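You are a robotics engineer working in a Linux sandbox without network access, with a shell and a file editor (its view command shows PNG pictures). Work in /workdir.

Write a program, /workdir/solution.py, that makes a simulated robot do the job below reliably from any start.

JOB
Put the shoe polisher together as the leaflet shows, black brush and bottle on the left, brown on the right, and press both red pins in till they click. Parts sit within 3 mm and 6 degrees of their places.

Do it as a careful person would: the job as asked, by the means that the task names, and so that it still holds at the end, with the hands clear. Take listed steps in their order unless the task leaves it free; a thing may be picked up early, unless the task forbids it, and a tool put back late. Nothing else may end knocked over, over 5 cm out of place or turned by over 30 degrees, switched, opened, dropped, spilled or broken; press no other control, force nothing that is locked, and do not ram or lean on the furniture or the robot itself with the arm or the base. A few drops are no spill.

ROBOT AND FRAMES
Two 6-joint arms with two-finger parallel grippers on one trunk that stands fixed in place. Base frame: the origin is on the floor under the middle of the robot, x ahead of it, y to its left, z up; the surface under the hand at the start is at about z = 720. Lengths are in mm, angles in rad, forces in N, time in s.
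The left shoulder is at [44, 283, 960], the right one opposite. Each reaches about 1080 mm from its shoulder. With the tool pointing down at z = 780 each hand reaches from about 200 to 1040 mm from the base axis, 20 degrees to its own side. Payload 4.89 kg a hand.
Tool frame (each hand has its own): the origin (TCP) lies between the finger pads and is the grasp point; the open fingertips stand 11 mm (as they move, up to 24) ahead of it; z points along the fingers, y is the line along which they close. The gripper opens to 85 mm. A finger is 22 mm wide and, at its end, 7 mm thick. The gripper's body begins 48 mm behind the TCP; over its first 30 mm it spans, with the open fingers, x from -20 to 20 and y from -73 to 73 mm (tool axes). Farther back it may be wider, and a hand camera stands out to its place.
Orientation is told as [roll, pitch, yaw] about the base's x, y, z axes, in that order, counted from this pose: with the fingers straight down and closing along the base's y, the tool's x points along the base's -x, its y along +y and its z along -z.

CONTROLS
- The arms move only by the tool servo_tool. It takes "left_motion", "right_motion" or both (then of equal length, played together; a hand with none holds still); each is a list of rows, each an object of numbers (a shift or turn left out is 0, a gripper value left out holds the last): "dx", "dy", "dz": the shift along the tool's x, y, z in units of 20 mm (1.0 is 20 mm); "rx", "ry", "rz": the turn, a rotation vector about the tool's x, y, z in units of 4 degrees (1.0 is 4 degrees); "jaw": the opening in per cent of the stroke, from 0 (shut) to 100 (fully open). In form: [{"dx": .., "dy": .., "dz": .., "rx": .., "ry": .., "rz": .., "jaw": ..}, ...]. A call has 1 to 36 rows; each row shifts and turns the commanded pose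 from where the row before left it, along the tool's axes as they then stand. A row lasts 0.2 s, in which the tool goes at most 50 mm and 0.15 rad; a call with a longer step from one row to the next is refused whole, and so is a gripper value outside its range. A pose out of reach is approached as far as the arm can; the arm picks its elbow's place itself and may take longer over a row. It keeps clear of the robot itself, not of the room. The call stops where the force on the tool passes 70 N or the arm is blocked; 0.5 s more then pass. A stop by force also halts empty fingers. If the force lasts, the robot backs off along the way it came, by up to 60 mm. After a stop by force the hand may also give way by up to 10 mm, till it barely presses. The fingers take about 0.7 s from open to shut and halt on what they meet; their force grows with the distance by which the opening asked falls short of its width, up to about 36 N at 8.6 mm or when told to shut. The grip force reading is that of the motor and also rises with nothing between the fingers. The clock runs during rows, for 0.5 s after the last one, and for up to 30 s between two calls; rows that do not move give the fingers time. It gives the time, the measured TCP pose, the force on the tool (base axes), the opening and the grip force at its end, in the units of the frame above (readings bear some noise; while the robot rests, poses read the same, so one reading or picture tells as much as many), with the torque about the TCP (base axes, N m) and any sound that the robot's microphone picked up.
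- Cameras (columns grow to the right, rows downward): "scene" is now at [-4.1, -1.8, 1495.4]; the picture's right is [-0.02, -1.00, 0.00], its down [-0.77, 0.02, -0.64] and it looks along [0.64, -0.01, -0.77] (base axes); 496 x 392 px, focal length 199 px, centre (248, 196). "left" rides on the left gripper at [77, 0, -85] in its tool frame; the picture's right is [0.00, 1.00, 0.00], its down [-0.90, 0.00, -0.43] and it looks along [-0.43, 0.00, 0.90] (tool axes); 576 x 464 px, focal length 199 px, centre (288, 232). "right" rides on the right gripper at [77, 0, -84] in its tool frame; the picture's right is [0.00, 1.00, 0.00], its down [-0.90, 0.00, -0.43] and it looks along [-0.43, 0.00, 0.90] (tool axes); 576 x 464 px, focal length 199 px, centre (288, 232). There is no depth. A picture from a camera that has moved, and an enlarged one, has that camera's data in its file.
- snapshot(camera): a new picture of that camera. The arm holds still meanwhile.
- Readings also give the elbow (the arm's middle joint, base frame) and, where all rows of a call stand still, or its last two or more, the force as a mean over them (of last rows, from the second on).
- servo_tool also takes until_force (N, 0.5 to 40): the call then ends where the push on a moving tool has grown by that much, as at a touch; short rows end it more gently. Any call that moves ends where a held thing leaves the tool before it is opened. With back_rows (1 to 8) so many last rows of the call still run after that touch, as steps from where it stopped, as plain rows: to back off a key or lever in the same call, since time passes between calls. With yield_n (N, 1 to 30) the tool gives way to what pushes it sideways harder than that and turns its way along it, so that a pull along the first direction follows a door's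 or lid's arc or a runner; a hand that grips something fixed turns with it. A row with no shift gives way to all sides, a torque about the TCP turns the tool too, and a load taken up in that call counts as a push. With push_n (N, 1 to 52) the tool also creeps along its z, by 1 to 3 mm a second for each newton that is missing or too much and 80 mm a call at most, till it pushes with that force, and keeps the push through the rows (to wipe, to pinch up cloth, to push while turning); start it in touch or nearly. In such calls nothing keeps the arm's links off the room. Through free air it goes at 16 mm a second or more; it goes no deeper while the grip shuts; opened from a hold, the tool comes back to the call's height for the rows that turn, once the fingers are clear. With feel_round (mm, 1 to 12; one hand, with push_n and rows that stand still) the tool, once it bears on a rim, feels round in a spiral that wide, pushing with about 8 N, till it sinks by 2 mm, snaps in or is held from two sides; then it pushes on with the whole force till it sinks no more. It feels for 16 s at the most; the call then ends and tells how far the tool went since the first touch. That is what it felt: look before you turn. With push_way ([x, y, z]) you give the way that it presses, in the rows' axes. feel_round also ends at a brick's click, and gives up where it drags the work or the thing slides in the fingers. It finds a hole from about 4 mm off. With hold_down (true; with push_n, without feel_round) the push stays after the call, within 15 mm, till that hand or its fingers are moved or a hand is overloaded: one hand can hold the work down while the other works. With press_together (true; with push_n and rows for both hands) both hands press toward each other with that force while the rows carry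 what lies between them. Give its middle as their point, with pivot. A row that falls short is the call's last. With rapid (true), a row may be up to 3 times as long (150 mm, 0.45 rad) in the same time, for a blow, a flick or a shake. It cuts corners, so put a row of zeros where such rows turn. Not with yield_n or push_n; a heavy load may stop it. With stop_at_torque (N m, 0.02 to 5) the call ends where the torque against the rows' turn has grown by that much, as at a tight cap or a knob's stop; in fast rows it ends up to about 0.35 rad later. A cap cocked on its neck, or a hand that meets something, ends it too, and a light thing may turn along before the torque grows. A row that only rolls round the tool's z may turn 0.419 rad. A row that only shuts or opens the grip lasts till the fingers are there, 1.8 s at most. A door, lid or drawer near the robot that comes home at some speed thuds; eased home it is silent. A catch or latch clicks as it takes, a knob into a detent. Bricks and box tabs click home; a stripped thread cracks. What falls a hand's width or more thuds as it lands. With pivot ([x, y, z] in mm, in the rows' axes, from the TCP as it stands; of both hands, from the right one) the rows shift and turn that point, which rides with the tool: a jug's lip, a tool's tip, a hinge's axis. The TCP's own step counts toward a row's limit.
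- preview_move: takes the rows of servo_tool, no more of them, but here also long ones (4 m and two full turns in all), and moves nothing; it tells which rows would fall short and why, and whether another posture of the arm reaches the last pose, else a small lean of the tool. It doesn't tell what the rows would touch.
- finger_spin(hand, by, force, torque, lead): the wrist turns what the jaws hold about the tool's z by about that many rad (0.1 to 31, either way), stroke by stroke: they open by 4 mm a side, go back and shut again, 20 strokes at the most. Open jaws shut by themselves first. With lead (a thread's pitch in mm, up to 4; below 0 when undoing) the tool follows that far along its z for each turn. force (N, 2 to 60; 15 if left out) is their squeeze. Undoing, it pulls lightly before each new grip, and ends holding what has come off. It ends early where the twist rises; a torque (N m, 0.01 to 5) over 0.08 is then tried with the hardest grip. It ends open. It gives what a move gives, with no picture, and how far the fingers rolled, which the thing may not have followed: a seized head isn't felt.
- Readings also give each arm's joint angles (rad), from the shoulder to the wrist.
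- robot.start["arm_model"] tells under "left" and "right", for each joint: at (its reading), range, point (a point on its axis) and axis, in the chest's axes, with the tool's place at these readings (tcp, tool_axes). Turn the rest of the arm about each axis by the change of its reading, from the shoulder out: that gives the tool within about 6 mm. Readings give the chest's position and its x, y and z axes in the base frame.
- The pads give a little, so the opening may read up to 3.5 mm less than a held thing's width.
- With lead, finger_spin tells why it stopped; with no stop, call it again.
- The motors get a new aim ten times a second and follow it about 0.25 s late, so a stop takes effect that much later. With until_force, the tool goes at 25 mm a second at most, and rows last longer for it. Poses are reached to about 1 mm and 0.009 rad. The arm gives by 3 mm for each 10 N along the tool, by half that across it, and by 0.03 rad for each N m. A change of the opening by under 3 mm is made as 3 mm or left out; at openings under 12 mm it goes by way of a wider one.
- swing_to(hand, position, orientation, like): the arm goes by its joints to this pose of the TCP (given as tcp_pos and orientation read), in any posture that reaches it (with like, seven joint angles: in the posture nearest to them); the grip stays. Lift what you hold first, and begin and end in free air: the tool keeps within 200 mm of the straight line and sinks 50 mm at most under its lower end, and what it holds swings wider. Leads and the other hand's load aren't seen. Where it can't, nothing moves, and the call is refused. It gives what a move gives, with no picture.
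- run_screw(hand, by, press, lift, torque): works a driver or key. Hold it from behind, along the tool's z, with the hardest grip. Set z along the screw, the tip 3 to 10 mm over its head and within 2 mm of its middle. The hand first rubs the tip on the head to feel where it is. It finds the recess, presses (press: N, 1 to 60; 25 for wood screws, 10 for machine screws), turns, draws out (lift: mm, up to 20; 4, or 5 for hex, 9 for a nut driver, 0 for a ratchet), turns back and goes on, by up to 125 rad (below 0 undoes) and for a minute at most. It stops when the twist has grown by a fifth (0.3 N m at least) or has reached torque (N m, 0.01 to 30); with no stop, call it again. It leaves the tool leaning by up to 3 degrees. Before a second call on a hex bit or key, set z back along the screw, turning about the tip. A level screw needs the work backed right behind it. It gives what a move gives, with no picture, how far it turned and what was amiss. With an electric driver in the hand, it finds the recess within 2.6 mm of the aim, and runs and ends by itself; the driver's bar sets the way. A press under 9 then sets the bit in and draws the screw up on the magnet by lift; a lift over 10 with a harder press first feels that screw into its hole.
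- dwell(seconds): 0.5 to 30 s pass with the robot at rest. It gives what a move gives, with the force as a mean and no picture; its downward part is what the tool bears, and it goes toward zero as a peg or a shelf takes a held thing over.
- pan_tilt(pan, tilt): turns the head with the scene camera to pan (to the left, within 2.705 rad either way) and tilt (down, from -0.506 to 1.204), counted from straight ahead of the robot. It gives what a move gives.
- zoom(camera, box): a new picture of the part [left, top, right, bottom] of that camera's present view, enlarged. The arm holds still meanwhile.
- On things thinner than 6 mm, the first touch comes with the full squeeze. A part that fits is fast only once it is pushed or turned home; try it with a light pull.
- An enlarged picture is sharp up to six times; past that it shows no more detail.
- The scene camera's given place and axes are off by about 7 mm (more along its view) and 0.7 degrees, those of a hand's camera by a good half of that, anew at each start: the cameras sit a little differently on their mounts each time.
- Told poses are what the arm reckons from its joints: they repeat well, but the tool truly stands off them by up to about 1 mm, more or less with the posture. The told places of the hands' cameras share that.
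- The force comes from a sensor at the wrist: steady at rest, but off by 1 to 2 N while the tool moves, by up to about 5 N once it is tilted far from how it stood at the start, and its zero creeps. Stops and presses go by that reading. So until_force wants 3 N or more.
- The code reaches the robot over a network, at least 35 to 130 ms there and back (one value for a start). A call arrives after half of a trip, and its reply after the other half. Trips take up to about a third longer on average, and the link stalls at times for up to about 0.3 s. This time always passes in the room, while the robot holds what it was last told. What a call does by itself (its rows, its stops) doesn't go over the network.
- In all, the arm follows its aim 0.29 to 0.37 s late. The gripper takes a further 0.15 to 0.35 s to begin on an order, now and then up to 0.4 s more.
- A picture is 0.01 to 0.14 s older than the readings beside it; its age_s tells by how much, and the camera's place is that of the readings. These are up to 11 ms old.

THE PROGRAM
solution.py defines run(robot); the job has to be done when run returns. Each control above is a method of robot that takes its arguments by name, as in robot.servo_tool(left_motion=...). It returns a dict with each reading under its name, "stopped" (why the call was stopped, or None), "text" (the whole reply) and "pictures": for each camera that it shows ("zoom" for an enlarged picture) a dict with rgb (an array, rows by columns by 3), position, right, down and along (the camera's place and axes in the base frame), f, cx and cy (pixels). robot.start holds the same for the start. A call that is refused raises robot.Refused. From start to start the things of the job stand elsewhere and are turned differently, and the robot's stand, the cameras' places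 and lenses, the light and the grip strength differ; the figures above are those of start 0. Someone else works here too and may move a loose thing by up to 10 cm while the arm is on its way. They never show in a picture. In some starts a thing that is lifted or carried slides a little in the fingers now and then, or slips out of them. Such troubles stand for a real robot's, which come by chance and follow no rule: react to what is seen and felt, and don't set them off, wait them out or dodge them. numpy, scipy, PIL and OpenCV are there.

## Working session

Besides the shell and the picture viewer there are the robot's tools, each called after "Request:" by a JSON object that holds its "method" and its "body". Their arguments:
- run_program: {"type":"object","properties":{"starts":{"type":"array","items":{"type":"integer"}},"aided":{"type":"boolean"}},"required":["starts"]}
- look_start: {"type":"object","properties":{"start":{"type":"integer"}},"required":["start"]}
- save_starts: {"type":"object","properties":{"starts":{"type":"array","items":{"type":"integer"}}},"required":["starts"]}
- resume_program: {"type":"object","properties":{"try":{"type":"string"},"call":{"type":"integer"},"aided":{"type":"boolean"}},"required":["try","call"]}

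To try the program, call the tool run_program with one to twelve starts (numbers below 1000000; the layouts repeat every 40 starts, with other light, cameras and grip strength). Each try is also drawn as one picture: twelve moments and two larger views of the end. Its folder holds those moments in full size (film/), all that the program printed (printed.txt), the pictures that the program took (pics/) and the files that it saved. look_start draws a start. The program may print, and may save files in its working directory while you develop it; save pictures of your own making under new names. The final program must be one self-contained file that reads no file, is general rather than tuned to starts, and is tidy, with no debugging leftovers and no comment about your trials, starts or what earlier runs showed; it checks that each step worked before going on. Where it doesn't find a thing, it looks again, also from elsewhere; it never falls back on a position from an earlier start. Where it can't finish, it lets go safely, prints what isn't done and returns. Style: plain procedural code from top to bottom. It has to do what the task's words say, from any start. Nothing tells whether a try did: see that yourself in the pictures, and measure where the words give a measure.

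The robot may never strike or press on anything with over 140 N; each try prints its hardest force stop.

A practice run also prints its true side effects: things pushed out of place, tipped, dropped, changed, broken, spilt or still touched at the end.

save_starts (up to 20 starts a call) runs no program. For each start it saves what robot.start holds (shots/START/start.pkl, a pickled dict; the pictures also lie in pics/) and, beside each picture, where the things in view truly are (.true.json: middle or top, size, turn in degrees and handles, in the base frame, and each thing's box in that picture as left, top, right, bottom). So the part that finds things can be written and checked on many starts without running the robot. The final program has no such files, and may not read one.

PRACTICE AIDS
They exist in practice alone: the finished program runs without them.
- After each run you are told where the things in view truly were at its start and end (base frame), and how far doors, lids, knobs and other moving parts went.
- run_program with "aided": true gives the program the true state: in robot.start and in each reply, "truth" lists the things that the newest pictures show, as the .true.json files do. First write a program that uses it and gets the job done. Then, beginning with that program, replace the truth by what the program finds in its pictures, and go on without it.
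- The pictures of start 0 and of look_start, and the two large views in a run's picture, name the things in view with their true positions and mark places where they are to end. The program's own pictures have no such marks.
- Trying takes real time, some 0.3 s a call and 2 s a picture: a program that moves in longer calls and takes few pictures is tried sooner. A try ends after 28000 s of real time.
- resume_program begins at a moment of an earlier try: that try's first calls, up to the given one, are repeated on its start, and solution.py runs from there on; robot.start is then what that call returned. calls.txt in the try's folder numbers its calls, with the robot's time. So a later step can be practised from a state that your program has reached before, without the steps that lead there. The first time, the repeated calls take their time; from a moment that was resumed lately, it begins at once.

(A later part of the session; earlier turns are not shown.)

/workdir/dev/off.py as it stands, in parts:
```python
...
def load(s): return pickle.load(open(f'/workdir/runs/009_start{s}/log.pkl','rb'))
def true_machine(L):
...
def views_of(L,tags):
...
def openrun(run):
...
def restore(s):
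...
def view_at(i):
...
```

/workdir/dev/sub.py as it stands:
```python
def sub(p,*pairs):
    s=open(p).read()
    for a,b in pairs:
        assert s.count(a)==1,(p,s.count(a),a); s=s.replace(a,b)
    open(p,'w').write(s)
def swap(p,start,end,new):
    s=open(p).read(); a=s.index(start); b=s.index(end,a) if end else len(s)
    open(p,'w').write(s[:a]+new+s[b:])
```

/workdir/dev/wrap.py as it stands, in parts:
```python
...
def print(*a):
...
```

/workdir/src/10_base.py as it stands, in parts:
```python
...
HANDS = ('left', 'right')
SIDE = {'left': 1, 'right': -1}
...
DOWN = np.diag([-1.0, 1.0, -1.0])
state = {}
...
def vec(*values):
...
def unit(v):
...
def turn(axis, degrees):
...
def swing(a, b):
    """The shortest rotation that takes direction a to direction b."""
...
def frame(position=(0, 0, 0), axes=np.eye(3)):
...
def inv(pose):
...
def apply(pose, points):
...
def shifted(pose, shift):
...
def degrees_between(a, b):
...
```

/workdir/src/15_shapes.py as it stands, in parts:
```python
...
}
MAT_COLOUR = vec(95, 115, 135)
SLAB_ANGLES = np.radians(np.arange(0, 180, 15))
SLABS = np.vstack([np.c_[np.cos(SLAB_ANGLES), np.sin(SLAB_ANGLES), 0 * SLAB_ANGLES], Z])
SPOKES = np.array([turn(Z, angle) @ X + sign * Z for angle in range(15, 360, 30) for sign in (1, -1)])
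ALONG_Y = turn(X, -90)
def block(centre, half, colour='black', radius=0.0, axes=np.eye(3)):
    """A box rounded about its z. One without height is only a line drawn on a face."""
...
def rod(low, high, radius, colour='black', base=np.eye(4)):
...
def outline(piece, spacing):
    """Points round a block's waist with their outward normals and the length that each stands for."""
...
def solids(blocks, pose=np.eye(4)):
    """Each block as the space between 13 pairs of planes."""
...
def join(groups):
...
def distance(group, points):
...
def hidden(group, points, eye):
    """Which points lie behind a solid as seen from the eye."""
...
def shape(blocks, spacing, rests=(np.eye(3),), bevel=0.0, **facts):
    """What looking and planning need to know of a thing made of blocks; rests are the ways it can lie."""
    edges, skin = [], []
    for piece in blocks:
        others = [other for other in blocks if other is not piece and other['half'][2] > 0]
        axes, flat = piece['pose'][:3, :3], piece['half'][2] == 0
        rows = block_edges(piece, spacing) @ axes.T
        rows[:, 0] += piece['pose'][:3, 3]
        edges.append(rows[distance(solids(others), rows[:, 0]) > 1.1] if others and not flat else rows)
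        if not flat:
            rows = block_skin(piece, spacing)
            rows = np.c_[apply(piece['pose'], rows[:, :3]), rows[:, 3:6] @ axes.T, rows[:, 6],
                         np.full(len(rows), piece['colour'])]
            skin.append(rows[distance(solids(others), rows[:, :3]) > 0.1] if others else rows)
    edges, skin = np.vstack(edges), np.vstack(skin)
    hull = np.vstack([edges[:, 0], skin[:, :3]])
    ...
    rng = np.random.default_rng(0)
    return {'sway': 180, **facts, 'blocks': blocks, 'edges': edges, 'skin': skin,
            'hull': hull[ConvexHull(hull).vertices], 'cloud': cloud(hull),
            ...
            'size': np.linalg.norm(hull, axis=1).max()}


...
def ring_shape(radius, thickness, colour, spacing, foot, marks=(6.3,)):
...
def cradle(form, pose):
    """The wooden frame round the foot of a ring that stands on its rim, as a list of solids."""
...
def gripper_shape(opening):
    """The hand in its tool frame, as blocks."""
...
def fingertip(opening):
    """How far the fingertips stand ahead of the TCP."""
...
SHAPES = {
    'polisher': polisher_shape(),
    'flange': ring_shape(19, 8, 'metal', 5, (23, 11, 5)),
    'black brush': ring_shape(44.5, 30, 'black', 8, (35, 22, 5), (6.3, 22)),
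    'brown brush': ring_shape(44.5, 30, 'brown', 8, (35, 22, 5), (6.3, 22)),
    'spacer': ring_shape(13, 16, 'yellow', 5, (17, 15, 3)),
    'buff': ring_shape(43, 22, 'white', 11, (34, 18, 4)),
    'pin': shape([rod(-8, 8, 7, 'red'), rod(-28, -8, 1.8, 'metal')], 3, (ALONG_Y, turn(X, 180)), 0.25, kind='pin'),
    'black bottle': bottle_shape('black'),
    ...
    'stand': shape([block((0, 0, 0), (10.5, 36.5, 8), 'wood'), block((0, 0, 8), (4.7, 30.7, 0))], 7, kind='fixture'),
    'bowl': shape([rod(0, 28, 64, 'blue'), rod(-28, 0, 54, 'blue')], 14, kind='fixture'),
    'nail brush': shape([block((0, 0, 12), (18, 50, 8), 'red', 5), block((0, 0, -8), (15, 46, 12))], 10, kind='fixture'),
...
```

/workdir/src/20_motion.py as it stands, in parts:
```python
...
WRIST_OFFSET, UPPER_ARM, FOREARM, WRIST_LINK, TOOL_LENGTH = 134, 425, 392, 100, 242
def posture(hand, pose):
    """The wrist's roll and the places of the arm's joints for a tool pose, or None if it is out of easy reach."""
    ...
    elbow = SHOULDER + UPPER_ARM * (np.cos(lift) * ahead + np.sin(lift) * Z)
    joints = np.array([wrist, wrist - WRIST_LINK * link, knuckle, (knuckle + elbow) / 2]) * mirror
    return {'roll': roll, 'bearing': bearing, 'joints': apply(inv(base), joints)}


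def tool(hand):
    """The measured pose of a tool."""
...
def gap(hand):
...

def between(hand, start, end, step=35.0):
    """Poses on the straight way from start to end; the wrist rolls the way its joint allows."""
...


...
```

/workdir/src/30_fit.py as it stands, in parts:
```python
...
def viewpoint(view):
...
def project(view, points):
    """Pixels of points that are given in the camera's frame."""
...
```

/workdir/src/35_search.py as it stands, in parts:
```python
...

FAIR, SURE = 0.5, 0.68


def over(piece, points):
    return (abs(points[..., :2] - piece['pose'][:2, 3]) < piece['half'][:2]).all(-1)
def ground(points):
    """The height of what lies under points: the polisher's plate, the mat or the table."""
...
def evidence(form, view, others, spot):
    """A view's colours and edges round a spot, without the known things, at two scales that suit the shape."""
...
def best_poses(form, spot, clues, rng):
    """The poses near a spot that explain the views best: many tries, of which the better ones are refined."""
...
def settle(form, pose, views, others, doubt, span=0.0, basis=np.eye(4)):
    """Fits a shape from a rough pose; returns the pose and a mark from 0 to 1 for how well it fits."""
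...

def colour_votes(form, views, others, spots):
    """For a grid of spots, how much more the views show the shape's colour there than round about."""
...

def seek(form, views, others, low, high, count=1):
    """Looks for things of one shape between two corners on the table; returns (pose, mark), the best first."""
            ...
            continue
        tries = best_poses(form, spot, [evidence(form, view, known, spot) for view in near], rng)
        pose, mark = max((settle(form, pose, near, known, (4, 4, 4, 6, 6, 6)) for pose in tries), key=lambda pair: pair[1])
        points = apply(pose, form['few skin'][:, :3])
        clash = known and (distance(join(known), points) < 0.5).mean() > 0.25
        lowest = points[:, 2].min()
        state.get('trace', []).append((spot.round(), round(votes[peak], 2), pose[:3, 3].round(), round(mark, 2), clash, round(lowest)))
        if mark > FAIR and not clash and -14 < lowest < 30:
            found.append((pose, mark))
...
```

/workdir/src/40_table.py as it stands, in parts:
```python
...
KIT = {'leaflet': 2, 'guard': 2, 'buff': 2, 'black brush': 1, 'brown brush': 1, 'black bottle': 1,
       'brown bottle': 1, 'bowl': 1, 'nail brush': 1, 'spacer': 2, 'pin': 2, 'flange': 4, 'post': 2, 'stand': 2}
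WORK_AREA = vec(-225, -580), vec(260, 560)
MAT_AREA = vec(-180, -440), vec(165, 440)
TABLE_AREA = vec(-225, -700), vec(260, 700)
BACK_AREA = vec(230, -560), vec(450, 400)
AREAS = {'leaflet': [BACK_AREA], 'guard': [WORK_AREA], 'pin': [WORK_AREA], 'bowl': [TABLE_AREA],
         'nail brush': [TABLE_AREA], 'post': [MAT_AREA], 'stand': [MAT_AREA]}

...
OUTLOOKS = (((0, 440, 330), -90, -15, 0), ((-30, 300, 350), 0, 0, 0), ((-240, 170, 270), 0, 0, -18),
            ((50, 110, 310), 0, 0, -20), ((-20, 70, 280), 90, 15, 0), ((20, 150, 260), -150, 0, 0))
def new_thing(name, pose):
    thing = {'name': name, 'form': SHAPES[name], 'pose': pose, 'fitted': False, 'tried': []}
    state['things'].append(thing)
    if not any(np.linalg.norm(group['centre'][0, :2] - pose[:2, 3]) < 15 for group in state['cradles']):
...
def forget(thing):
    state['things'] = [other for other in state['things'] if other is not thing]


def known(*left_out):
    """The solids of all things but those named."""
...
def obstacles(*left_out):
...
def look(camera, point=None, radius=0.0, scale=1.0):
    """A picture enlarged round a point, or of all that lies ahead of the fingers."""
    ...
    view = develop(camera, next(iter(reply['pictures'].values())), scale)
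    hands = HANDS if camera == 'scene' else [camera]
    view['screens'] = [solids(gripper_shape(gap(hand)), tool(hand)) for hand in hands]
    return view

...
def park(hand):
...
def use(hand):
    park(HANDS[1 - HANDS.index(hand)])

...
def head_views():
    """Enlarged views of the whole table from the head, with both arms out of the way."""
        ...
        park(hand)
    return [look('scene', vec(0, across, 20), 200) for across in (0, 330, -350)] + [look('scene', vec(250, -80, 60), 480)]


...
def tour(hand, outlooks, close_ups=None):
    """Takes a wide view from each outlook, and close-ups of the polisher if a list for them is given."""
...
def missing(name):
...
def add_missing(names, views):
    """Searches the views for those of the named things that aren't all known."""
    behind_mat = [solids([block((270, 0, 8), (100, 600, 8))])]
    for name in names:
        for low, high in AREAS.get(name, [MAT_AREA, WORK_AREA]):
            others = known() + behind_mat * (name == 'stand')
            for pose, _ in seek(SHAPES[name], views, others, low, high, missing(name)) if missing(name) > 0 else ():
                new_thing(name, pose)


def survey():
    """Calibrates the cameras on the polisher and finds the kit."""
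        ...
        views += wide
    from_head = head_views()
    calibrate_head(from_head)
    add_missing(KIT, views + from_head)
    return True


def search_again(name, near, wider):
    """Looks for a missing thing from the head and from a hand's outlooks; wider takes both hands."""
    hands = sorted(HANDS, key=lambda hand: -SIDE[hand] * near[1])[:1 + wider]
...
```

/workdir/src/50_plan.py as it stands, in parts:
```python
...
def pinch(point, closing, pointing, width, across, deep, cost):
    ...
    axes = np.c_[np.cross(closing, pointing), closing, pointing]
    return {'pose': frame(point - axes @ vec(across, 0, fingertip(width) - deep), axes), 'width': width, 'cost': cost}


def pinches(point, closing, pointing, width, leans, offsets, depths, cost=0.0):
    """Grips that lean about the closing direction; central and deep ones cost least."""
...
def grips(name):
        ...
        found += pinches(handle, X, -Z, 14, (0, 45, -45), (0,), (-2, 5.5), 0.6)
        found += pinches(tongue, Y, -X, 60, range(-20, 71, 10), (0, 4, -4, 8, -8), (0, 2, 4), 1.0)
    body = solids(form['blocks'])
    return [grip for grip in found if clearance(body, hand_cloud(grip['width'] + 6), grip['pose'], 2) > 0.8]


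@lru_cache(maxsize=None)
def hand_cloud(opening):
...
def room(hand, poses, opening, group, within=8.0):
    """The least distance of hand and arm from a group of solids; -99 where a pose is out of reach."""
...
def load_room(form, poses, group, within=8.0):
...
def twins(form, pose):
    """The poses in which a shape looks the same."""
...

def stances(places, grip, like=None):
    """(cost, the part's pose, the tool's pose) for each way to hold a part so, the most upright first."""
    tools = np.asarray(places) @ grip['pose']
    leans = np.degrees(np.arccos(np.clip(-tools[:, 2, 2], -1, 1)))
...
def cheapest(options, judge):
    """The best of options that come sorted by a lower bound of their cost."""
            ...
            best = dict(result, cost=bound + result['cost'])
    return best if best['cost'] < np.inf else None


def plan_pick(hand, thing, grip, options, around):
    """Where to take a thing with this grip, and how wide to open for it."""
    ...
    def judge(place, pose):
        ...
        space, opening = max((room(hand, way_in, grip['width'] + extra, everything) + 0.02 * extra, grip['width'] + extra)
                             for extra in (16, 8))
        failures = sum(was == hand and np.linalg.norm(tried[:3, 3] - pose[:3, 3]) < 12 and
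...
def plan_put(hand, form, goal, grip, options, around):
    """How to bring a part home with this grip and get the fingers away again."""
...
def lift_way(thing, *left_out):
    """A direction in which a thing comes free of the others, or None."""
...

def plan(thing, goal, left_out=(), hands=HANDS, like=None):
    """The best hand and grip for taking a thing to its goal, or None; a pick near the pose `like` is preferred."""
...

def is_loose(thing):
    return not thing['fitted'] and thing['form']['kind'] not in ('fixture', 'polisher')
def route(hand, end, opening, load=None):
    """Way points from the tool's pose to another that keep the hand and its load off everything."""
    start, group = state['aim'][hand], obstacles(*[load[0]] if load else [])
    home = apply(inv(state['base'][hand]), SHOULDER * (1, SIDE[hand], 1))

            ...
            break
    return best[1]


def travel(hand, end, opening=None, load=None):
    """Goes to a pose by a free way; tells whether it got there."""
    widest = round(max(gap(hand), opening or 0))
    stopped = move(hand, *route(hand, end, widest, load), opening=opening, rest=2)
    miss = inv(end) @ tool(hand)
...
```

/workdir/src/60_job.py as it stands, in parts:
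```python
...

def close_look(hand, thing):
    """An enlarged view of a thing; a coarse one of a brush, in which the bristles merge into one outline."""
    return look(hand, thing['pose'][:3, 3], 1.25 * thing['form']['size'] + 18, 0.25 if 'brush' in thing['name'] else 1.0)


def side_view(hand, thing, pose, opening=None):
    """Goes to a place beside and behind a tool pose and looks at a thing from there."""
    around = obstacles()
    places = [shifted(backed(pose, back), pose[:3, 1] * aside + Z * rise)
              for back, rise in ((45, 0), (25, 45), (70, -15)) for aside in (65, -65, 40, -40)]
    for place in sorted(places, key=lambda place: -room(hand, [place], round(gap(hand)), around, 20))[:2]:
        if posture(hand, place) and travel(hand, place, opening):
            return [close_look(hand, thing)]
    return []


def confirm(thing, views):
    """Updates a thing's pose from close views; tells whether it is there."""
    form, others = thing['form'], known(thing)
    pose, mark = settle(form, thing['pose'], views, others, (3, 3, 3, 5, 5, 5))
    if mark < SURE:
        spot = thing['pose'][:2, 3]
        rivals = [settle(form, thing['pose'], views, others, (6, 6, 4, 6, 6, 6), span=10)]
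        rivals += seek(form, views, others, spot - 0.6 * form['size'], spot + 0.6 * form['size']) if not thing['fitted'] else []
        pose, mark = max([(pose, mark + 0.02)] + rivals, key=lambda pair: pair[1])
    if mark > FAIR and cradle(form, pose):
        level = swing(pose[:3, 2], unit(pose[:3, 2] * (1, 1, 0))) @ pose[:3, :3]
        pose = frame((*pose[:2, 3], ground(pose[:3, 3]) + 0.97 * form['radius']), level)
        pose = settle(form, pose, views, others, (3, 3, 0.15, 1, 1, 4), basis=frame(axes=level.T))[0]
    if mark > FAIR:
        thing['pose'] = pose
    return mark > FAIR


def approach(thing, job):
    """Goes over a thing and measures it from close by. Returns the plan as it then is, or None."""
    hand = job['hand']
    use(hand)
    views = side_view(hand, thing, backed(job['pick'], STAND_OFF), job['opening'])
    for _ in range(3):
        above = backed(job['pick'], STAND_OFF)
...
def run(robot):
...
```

View /workdir/v/a.png

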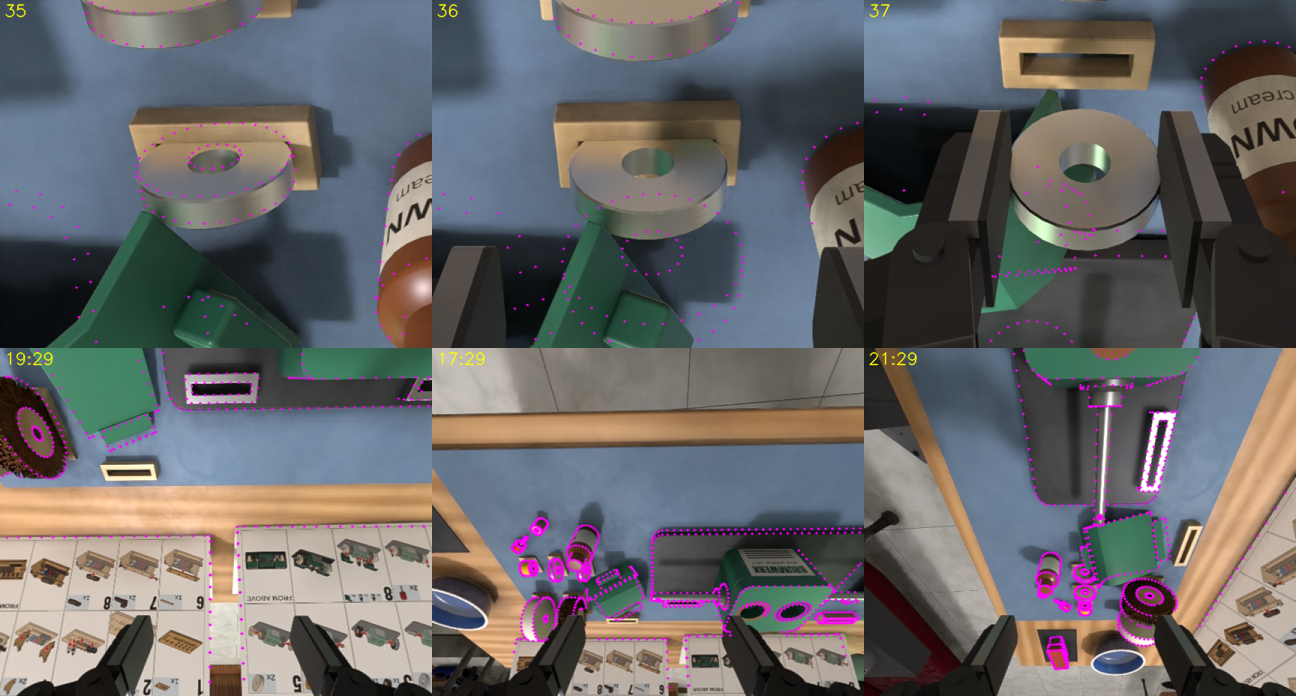

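```bash
cd /workdir && export OMP_NUM_THREADS=1; cat dev/t_survey.py | head -40; cat > dev/t_guard.py <<'EOF'
exec(open('/workdir/dev/off.py').read())
np.set_printoptions(precision=1)
def survey_of(run):
    """Views, truth of a recorded survey."""
    if run.startswith('009'):
        s=int(run[9:]); L=load(s); c=pickle.load(open('/workdir/dev/cal.pkl','rb'))[s]
        state.update(base=dict(c[0]),mount=dict(c[1]),things=[],cradles=[]); new_thing('polisher',np.eye(4))
        return views_of(L,TAGS),true_machine(L),[t for p in L for t in p['truth']]
    openrun(run); restore(RUN['plans'][0]); state.update(things=state['things'][:1],cradles=[])
    V=[]
    for i,p in enumerate(RUN['pics']):
        if p['state']['calls']>RUN['plans'][0]['calls']: break
        if p['hand']=='scene' and i>0: V.append(view_at(i))
        elif p['tag'].startswith('tour') and p['f']<270:
            v=view_at(i); r=p['state']['reply']; h=p['hand']
            v['screens']=[solids(gripper_shape(85),inv(state['base'][h])@frame(r[h+'_tcp_pos'],Rotation.from_euler('xyz',r[h+'_orientation']).as_matrix()@DOWN))]; V.append(v)
    return V,RUN['end']['M'],[t for p in RUN['pics'][:29] for t in p['truth']]
EOF
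```

```text
exec(open('/workdir/dev/off.py').read())
cv2.setNumThreads(1)
CAL=pickle.load(open('/workdir/dev/cal.pkl','rb')); ims=[]; verbose='-v' in sys.argv
for s in [int(a) for a in sys.argv[1:] if a[0]!='-']:
    L=load(s); M=true_machine(L); state.update(base=CAL[s][0],mount=CAL[s][1]); t=time.time()
    T={(NAME.get(t['name']),tuple(t['centre'])):t for p in L for t in p['truth']}
    state['base']['scene']=frame((700,0,729)); state['mount']['scene']=np.eye(4)
    S=views_of(L,['scene']); R=seek(SHAPES['polisher'],S,[],(-300,-350),(300,350))
    if not R: print(s,'no polisher'); continue
    state['base']['scene']=state['base']['scene']@R[0][0]
    print(s,'polisher',round(R[0][1],2),state['base']['scene'][:3,3]-M,np.degrees(log(R[0][0][:3,:3])))
    V=views_of(L,['wide']); others=[solids(SHAPES['polisher']['blocks'])]; items=[]; out=''
    for n,c in (('leaflet',2),('guard',2),('buff',2),('black brush',1),('brown brush',1),('black bottle',1),('brown bottle',1),('spacer',2),('pin',2),('flange',4),('post',2),('stand',2)):
        state['trace']=[]
        R=seek(SHAPES[n],V+(S if n=='leaflet' else []),others,*{'leaflet':((200,-600),(450,400)),'guard':((-215,-560),(260,520)),'pin':((-215,-560),(235,520))}.get(n,((-180,-440),(165,440))),c); out+=f' |{n[:7]}'+('' if len(R)==c else ' MISSING')
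        if verbose: print(n,*state['trace'],sep='\n   ')
        for pose,mark in R:
            c=apply(pose,Z*-10 if n=='pin' else Z*0); tt=[(np.linalg.norm(vec(*k[1])-M-c),v['tilt']) for k,v in T.items() if k[0]==n] 
            e,tilt=min(tt) if tt else (0,0); ti=degrees_between(pose[:3,2],Z)
            out+=f" {mark:.2f}"+(f"(e{e:.0f} t{ti:.0f}/{tilt} {pose[:3,3].round()})" if e>3 or (tt and abs(abs(ti-90)-abs(tilt-90))>6) or n=='leaflet' else '')
            others.append(solids(SHAPES[n]['blocks'],pose)); items.append((SHAPES[n],pose))
    print(out,f'{time.time()-t:.0f}s')
    ims+=[overlay(v,items) for v in V]
montage(ims[:6],'/workdir/v/a.png',3,1)
```

```bash
cd /workdir && export OMP_NUM_THREADS=1; sed -i "s/return views_of(L,TAGS)/return views_of(L,['wide'])/" dev/t_guard.py; cat >> dev/t_guard.py <<'EOF'
if __name__=='__main__':
  cv2.setNumThreads(1)
  for run in sys.argv[1:]:
    V,M,T=survey_of(run); t=time.time(); state['trace']=[]
    R=seek(SHAPES['guard'],V,known(),*WORK_AREA,2); out=f'{run} {time.time()-t:.0f}s'
    for pose,mark in R:
        g=min((t for t in T if 'guard' in t['name']),key=lambda t:np.linalg.norm(vec(*t['centre'])-M-pose[:3,3]))
        out+=f" | {mark:.2f} e{np.linalg.norm(vec(*g['centre'])-M-pose[:3,3]):.1f} t{degrees_between(pose[:3,2],Z):.0f}/{g['tilt']} low{apply(pose,SHAPES['guard']['hull'])[:,2].min():.0f}"
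    print(out,len(state['trace']),flush=True)
EOF
(timeout 550 python3 dev/t_guard.py 016_start0 016_start1 016_start4 016_start7 009_start1 009_start3 009_start4 009_start6 > v/o1.txt 2>&1 &) ; timeout 550 python3 dev/t_guard.py 009_start7 009_start8 009_start12 009_start14 009_start15 009_start16 009_start18 009_start19; sleep 5; cat v/o1.txt
```

```text
009_start7 2s | 0.86 e0.6 t61/60 low-10 | 0.73 e1.6 t59/60 low-3 2
009_start8 2s | 0.81 e0.4 t65/65 low-1 | 0.76 e0.7 t70/69 low-11 2
009_start12 2s | 0.80 e0.8 t48/48 low-4 | 0.70 e1.4 t67/68 low-9 2
009_start14 2s | 0.87 e0.7 t64/65 low-2 | 0.82 e1.4 t56/57 low-3 2
009_start15 2s | 0.88 e0.4 t25/26 low-1 | 0.76 e1.0 t70/69 low-11 2
009_start16 2s | 0.83 e1.1 t60/61 low-2 | 0.72 e1.3 t1/2 low-2 2
009_start18 2s | 0.81 e0.6 t59/59 low-11 | 0.76 e1.7 t67/68 low-1 2
009_start19 2s | 0.71 e1.9 t1/2 low-2 | 0.70 e1.3 t69/69 low-10 2
016_start0 2s | 0.78 e0.6 t1/2 low-0 | 0.74 e1.9 t63/65 low-3 2
016_start1 2s | 0.84 e0.6 t70/69 low-9 | 0.79 e0.3 t64/65 low-2 2
016_start4 2s | 0.86 e0.5 t64/65 low-2 | 0.82 e1.0 t59/64 low-5 2
016_start7 2s | 0.86 e0.7 t60/60 low-10 | 0.77 e0.3 t60/60 low-1 2
009_start1 2s | 0.81 e0.9 t69/69 low-9 | 0.79 e0.8 t64/65 low-3 2
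009_start3 2s | 0.80 e1.5 t64/65 low-4 | 0.76 e1.0 t65/64 low-10 2
009_start4 2s | 0.83 e0.3 t65/65 low-1 | 0.80 e0.4 t64/64 low-0 2
009_start6 2s | 0.78 e0.5 t66/66 low-9 | 0.73 e1.5 t68/69 low-9 2
```

```bash
cd /workdir && export OMP_NUM_THREADS=1; cp -r src /workdir/v/src_ctx3; cat > v/e.py <<'EOF'
exec(open('/workdir/dev/sub.py').read())
sub('src/15_shapes.py',
("rod(-28, -8, 1.8, 'metal')","rod(-27.5, -8, 1.75, 'metal')"),
("'buff': ring_shape(43, 22, 'white', 11,","'buff': ring_shape(43, 22, 'white', 8,"),
("""    'bowl': shape([rod(0, 28, 64, 'blue'), rod(-28, 0, 54, 'blue')], 14, kind='fixture'),""",
"""    'bowl': shape([rod(0, 25, 64, 'blue'), rod(-25, 0, 52, 'blue')], 14, kind='fixture', least=0.3),"""),
("return {'sway': 180, **facts,","return {'sway': 180, 'least': FAIR, **facts,"),
("MAT_COLOUR = vec(95, 115, 135)\n","MAT_COLOUR = vec(95, 115, 135)\n# Marks for how well a shape fits the pictures.\nFAIR, SURE = 0.5, 0.68\n"))
sub('src/20_motion.py',
("joints = np.array([wrist, wrist - WRIST_LINK * link, knuckle, (knuckle + elbow) / 2]) * mirror","joints = np.vstack([wrist, wrist - WRIST_LINK * link, np.linspace(knuckle, elbow, 5)]) * mirror"),
("def between(hand,",'''def other_hand(hand):
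    return HANDS[1 - HANDS.index(hand)]


def arm_solids(hand):
    arm = posture(hand, tool(hand))
    links = [solids([block(joint, (55, 55, 55), radius=55) for joint in arm['joints']])] if arm else []
    return join([solids(gripper_shape(gap(hand)), tool(hand))] + links)


def between(hand,'''))
sub('src/35_search.py',
("FAIR, SURE = 0.5, 0.68\n\n\n",""),
("""        tries = best_poses(form, spot, [evidence(form, view, known, spot) for view in near], rng)
        pose, mark = max((settle(form, pose, near, known, (4, 4, 4, 6, 6, 6)) for pose in tries), key=lambda pair: pair[1])
""","""        clues, pose, mark = [evidence(form, view, known, spot) for view in near], None, -1.0
        for again in range(4):
            tries = best_poses(form, pose[:3, 3] if again % 2 else spot, clues, rng)
            pose, mark = best_fit([(pose, mark)] + [settle(form, start, near, known, (4, 4, 4, 6, 6, 6)) for start in tries])
            if not (0.2 < mark < 0.9 if form['kind'] == 'guard' else 0.35 < mark < 0.6 and not again):
                break
"""),
("        state.get('trace', []).append((spot.round(), round(votes[peak], 2), pose[:3, 3].round(), round(mark, 2), clash, round(lowest)))\n",""),
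("if mark > FAIR and not clash","if mark > form['least'] and not clash"),
("def colour_votes(",'''def best_fit(fits):
    return max(fits, key=lambda pair: pair[1])


def colour_votes('''))

sub('src/40_table.py',
("WORK_AREA = vec","PARTS = [name for name in KIT if SHAPES[name]['kind'] != 'fixture']\nWORK_AREA = vec"),
("TABLE_AREA = vec(-225, -700), vec(260, 700)\n","SIDE_AREAS = [(vec(-225, -700), vec(260, -480)), (vec(-225, 480), vec(260, 700))]\n"),
("""'bowl': [TABLE_AREA],
         'nail brush': [TABLE_AREA],""","""'bowl': SIDE_AREAS,
         'nail brush': SIDE_AREAS,"""),
("""    thing = {'name': name, 'form': SHAPES[name], 'pose': pose, 'fitted': False, 'tried': []}
""","""    \"\"\"Notes a thing. 'fitted' will be the number of its step, 'mark' how well the head's camera last saw it.\"\"\"
    thing = {'name': name, 'form': SHAPES[name], 'pose': pose, 'fitted': 0, 'mark': 0.0, 'tried': []}
"""),
("""if other is not thing]

""","""if other is not thing]
    state['lost at'] = thing['pose'][:3, 3] * (1, 1, 0)

"""),
("""    hands = HANDS if camera == 'scene' else [camera]
    view['screens'] = [solids(gripper_shape(gap(hand)), tool(hand)) for hand in hands]
""","""    view['screens'] = [solids(gripper_shape(gap(hand)), tool(hand)) if hand == camera else arm_solids(hand) for hand in HANDS]
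"""),
("park(HANDS[1 - HANDS.index(hand)])","park(other_hand(hand))"),
("""    return [look('scene', vec(0, across, 20), 200) for across in (0, 330, -350)] + [look('scene', vec(250, -80, 60), 480)]
""","""    return [look('scene', vec(0, across, 20), 200) for across in (0, 330, -350)]
"""),
("    from_head = head_views()\n","    from_head = head_views() + [look('scene', vec(250, -80, 60), 480)]\n"),
("""    behind_mat = [solids([block((270, 0, 8), (100, 600, 8))])]
    for name in names:
        for low, high in AREAS.get(name, [MAT_AREA, WORK_AREA]):
            others = known() + behind_mat * (name == 'stand')
            for pose, _ in seek(SHAPES[name], views, others, low, high, missing(name)) if missing(name) > 0 else ():
                new_thing(name, pose)
""","""    behind_mat = [solids([block((270, 0, 8), (100, 600, 8))])]
    for name in names:
        for low, high in AREAS.get(name, [MAT_AREA, WORK_AREA]):
            others = known() + behind_mat * (name == 'stand')
            for pose, _ in seek(SHAPES[name], views, others, low, high, missing(name)) if missing(name) else ():
                in_cradle = state['cradles'] and distance(join(state['cradles']), pose[None, :3, 3])[0] < 15
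                if name in PARTS or not in_cradle:
                    new_thing(name, pose)
"""),
("""    add_missing(KIT, views + from_head)
    return True
""","""    add_missing(KIT, views + from_head)
    for thing in list(state['things']):
        if thing['name'] in ('post', 'stand') and missing(thing['name']):
            new_thing(thing['name'], shifted(thing['pose'], -2 * thing['pose'][1, 3] * Y))
    return True
"""))
swap('src/40_table.py','def search_again(',None,'''def close_look(hand, thing):
    """An enlarged view of a thing; a coarse one of a brush, in which the bristles merge into one outline."""
    return look(hand, thing['pose'][:3, 3], 1.25 * thing['form']['size'] + 18, 0.25 if 'brush' in thing['name'] else 1.0)


def go_to_see(hand, points, views, left_out=(), reach=250):
    """Takes a hand to where its camera sees most of the points, from another side than the views so far."""
    spot, arm = points.mean(0), arm_solids(other_hand(hand))
    screens, around = join(known(*left_out) + [arm]), join([obstacles(), arm])
    choices = []
    for bearing in range(0, 360, 30):
        for dip in (22, 42, 65):
            eye = spot - reach * turn(Z, bearing) @ turn(Y, dip) @ X
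            axes = turn(Z, bearing) @ turn(Y, dip - 60) @ DOWN
            pose = frame(eye - axes @ state['seat'][hand][:3, 3], axes)
            if posture(hand, pose):
                angles = [degrees_between(eye - spot, viewpoint(view)[:3, 3] - spot) for view in views]
                fresh = min([60] + angles + [180 - angle for angle in angles]) / 100
                effort = np.linalg.norm(pose[:3, 3] - tool(hand)[:3, 3]) / 4000 + np.linalg.norm(axes - tool(hand)[:3, :3]) / 30
                choices.append((hidden(screens, points, eye).mean() - fresh + effort, pose))
    for _, pose in sorted(choices, key=lambda choice: choice[0]):
        if room(hand, [pose], 85, around, 45) > 40 and route(hand, pose, 85)[0] > -3:
            return travel(hand, pose, opening=85)
    return False


def peek(hand, thing, views):
    """One more close view of a thing, as a list; a pin's thin shank counts as much as its head."""
    points = apply(thing['pose'], thing['form']['few edges'][:, 0])
    if thing['name'] == 'pin':
        points = np.vstack([points, apply(thing['pose'], np.linspace(-12 * Z, -34 * Z, len(points)))])
    return [close_look(hand, thing)] if go_to_see(hand, points, views, [thing]) else []


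def nearer_hand(point):
    return 'left' if apply(state['base']['left'], point)[1] > 0 else 'right'


def look_round(spot):
    """Wide views of a spot on the table from three sides."""
    hand, views = nearer_hand(spot), []
    use(hand)
    points = np.array([spot + (x, y, 20) for x in range(-90, 91, 30) for y in range(-90, 91, 30)])
    for _ in range(3):
        if go_to_see(hand, points, views, reach=300):
            views.append(look(hand, spot, 190))
    return views


def search(level):
    """Looks for the missing parts: round the place where one was lost, or else all over the table."""
    if level == 0 and 'lost at' in state:
        views = look_round(state['lost at'])
    else:
        offset = np.random.default_rng(int(state['reply']['time_s'])).uniform(-45, 45, 3) * (1, 1, 0)
        views = [view for hand in HANDS
                 for view in tour(hand, [(offset + place, *rest) for place, *rest in OUTLOOKS[:5]])]
    add_missing(PARTS, views + head_views())


def confirm(thing, views, least=FAIR):
    """Updates a thing's pose from close views; tells whether it is there."""
    if not views:
        return False
    form, others = thing['form'], known(thing)
    pose, mark = settle(form, thing['pose'], views, others, (3, 3, 3, 5, 5, 5))
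    if mark < SURE + 0.1 * (form['kind'] == 'guard'):
        spot = thing['pose'][:2, 3]
        rivals = [settle(form, thing['pose'], views, others, (6, 6, 4, 6, 6, 6), span=10)]
        rivals += seek(form, views, others, spot - 0.6 * form['size'], spot + 0.6 * form['size']) if not thing['fitted'] else []
        pose, mark = best_fit([(pose, mark + 0.02)] + rivals)
    if mark > least and cradle(form, pose) and degrees_between(pose[:3, 2], pose[:3, 2] * (1, 1, 0)) < 7:
        level = swing(pose[:3, 2], unit(pose[:3, 2] * (1, 1, 0))) @ pose[:3, :3]
        pose = frame((*pose[:2, 3], ground(pose[:3, 3]) + 0.97 * form['radius']), level)
        pose = settle(form, pose, views, others, (3, 3, 0.15, 1, 1, 4), basis=frame(axes=level.T))[0]
    if mark > least:
        thing.update(pose=pose, mark=0.0)
    return mark > least


def look_again(thing):
    """Measures a thing anew from two sides; forgets it if it isn't there."""
    hand = nearer_hand(thing['pose'][:3, 3])
    use(hand)
    views = peek(hand, thing, [])
    views += peek(hand, thing, views)
    if not confirm(thing, views) and not confirm(thing, views + peek(hand, thing, views)):
        forget(thing)


def keep_watch():
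    """Checks from the head that all that can move is where it was, and looks again at what is not."""
    views, changed = head_views(), []
    for thing in state['things']:
        if is_loose(thing) or thing['form']['kind'] in ('bottle', 'guard'):
            view = min(views, key=lambda view: np.linalg.norm(
                project(view, apply(inv(viewpoint(view)), thing['pose'][:3, 3])) - view['limit'] / 2))
            mark = settle(thing['form'], thing['pose'], [view], known(thing), np.ones(6))[1]
            changed += [thing] * (mark < 0.75 * thing['mark'] - 0.05)
            thing['mark'] = mark
    for thing in changed:
        look_again(thing)


''')

sub('src/50_plan.py',
("""    return {'pose': frame(point - axes @ vec(across, 0, fingertip(width) - deep), axes), 'width': width, 'cost': cost}
""","""    pose = frame(point - axes @ vec(across, 0, fingertip(width) - deep), axes)
    return {'pose': pose, 'entry': pose, 'point': point, 'width': width, 'cost': cost}


def askew(grip, axis, degrees):
    \"\"\"A grip that is entered a little aslant; the part squares itself as the fingers shut.\"\"\"
    about = frame(grip['point'], grip['pose'][:3, :3])
    return dict(grip, entry=about @ frame(axes=turn(axis, degrees)) @ inv(about) @ grip['pose'],
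                cost=grip['cost'] + 1 + 0.1 * abs(degrees))
"""),
("""        found += pinches(tongue, Y, -X, 60, range(-20, 71, 10), (0, 4, -4, 8, -8), (0, 2, 4), 1.0)
""","""        found += pinches(tongue, Y, -X, 60, range(-20, 71, 10), (0, 4, -4, 8, -8), (0, 2, 4), 1.0)
        coarse = pinches(handle, Y, -Z, 36, range(-30, 91, 15), (0, 6, -6), (4,))
        coarse += pinches(tongue, Y, -X, 60, range(-20, 71, 15), (0, 6, -6), (3,), 1.0)
        found += [askew(grip, axis, sign * degrees) for grip in coarse for sign in (1, -1)
                  for axis, degrees in ((X, 8), (X, 16), (Z, 14))]
"""),
("def stances(places, grip, like=None):","def stances(places, hold, like=None):"),
("np.asarray(places) @ grip['pose']","np.asarray(places) @ hold"),
("""                             for extra in (16, 8))""","""                             for extra in ((16, 8) if grip['entry'] is grip['pose'] else (24, 16)))"""),
)
swap('src/50_plan.py','def plan(thing,','def is_loose(','''def blocked(thing, goal, left_out=()):
    """The loose things that lie in the way of a part as it goes home."""
    way_in = [shifted(goal['pose'], -goal['way'] * length) for length in np.linspace(0, goal['travel'], 5)]
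    return [other for other in state['things'] if is_loose(other) and not any(other is out for out in (thing, *left_out))
            and load_room(thing['form'], way_in, solids(other['form']['blocks'], other['pose'])) < 3]


def plan(thing, goal, left_out=(), hands=HANDS, like=None):
    """The best hand and grip for taking a thing to its goal, or None.

    Without a goal only the pick is planned. A pick near the pose `like` is preferred.
    """
    form, lift = thing['form'], lift_way(thing, *left_out)
    if lift is None or goal and blocked(thing, goal, left_out):
        return None
    around, sources = obstacles(thing, *left_out), twins(form, thing['pose'])
    end = goal['pose'] if goal else thing['pose']
    targets, options = twins(form, end), []
    for grip in grips(thing['name']):
        picks = stances(sources, grip['entry'], like)
        puts = picks and (stances(targets, grip['pose']) if goal else [(0.0,)])
        for hand in hands if puts else ():
            across = max(-SIDE[hand] * (thing['pose'][1, 3] + end[1, 3]), 0) / 300
            options.append((grip['cost'] + across + picks[0][0] + puts[0][0], hand, grip, picks, puts))

    def judge(hand, grip, picks, puts):
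        pick = plan_pick(hand, thing, grip, picks, around)
        put = pick and (plan_put(hand, form, goal, grip, puts, around) if goal else {'cost': 0.0})
        return put and {**pick, **put, 'hand': hand, 'grip': grip, 'lift': lift, 'goal': goal,
                        'cost': pick['cost'] - picks[0][0] + put['cost'] - puts[0][0]}

    return cheapest(sorted(options, key=lambda option: option[0]), judge)


''')
sub('src/50_plan.py',
('''    """Way points from the tool's pose to another that keep the hand and its load off everything."""
    start, group = state['aim'][hand], obstacles(*[load[0]] if load else [])
''','''    """Way points to a pose that keep the hand and its load off everything, after how much room they lack."""
    start, group = state['aim'][hand], join([obstacles(*[load[0]] if load else []), arm_solids(other_hand(hand))])
'''),
("    return best[1]\n","    return best\n"),
("*route(hand, end, widest, load), opening","*route(hand, end, widest, load)[1], opening"))
EOF
python3 v/e.py
```

```text
(no output)
```

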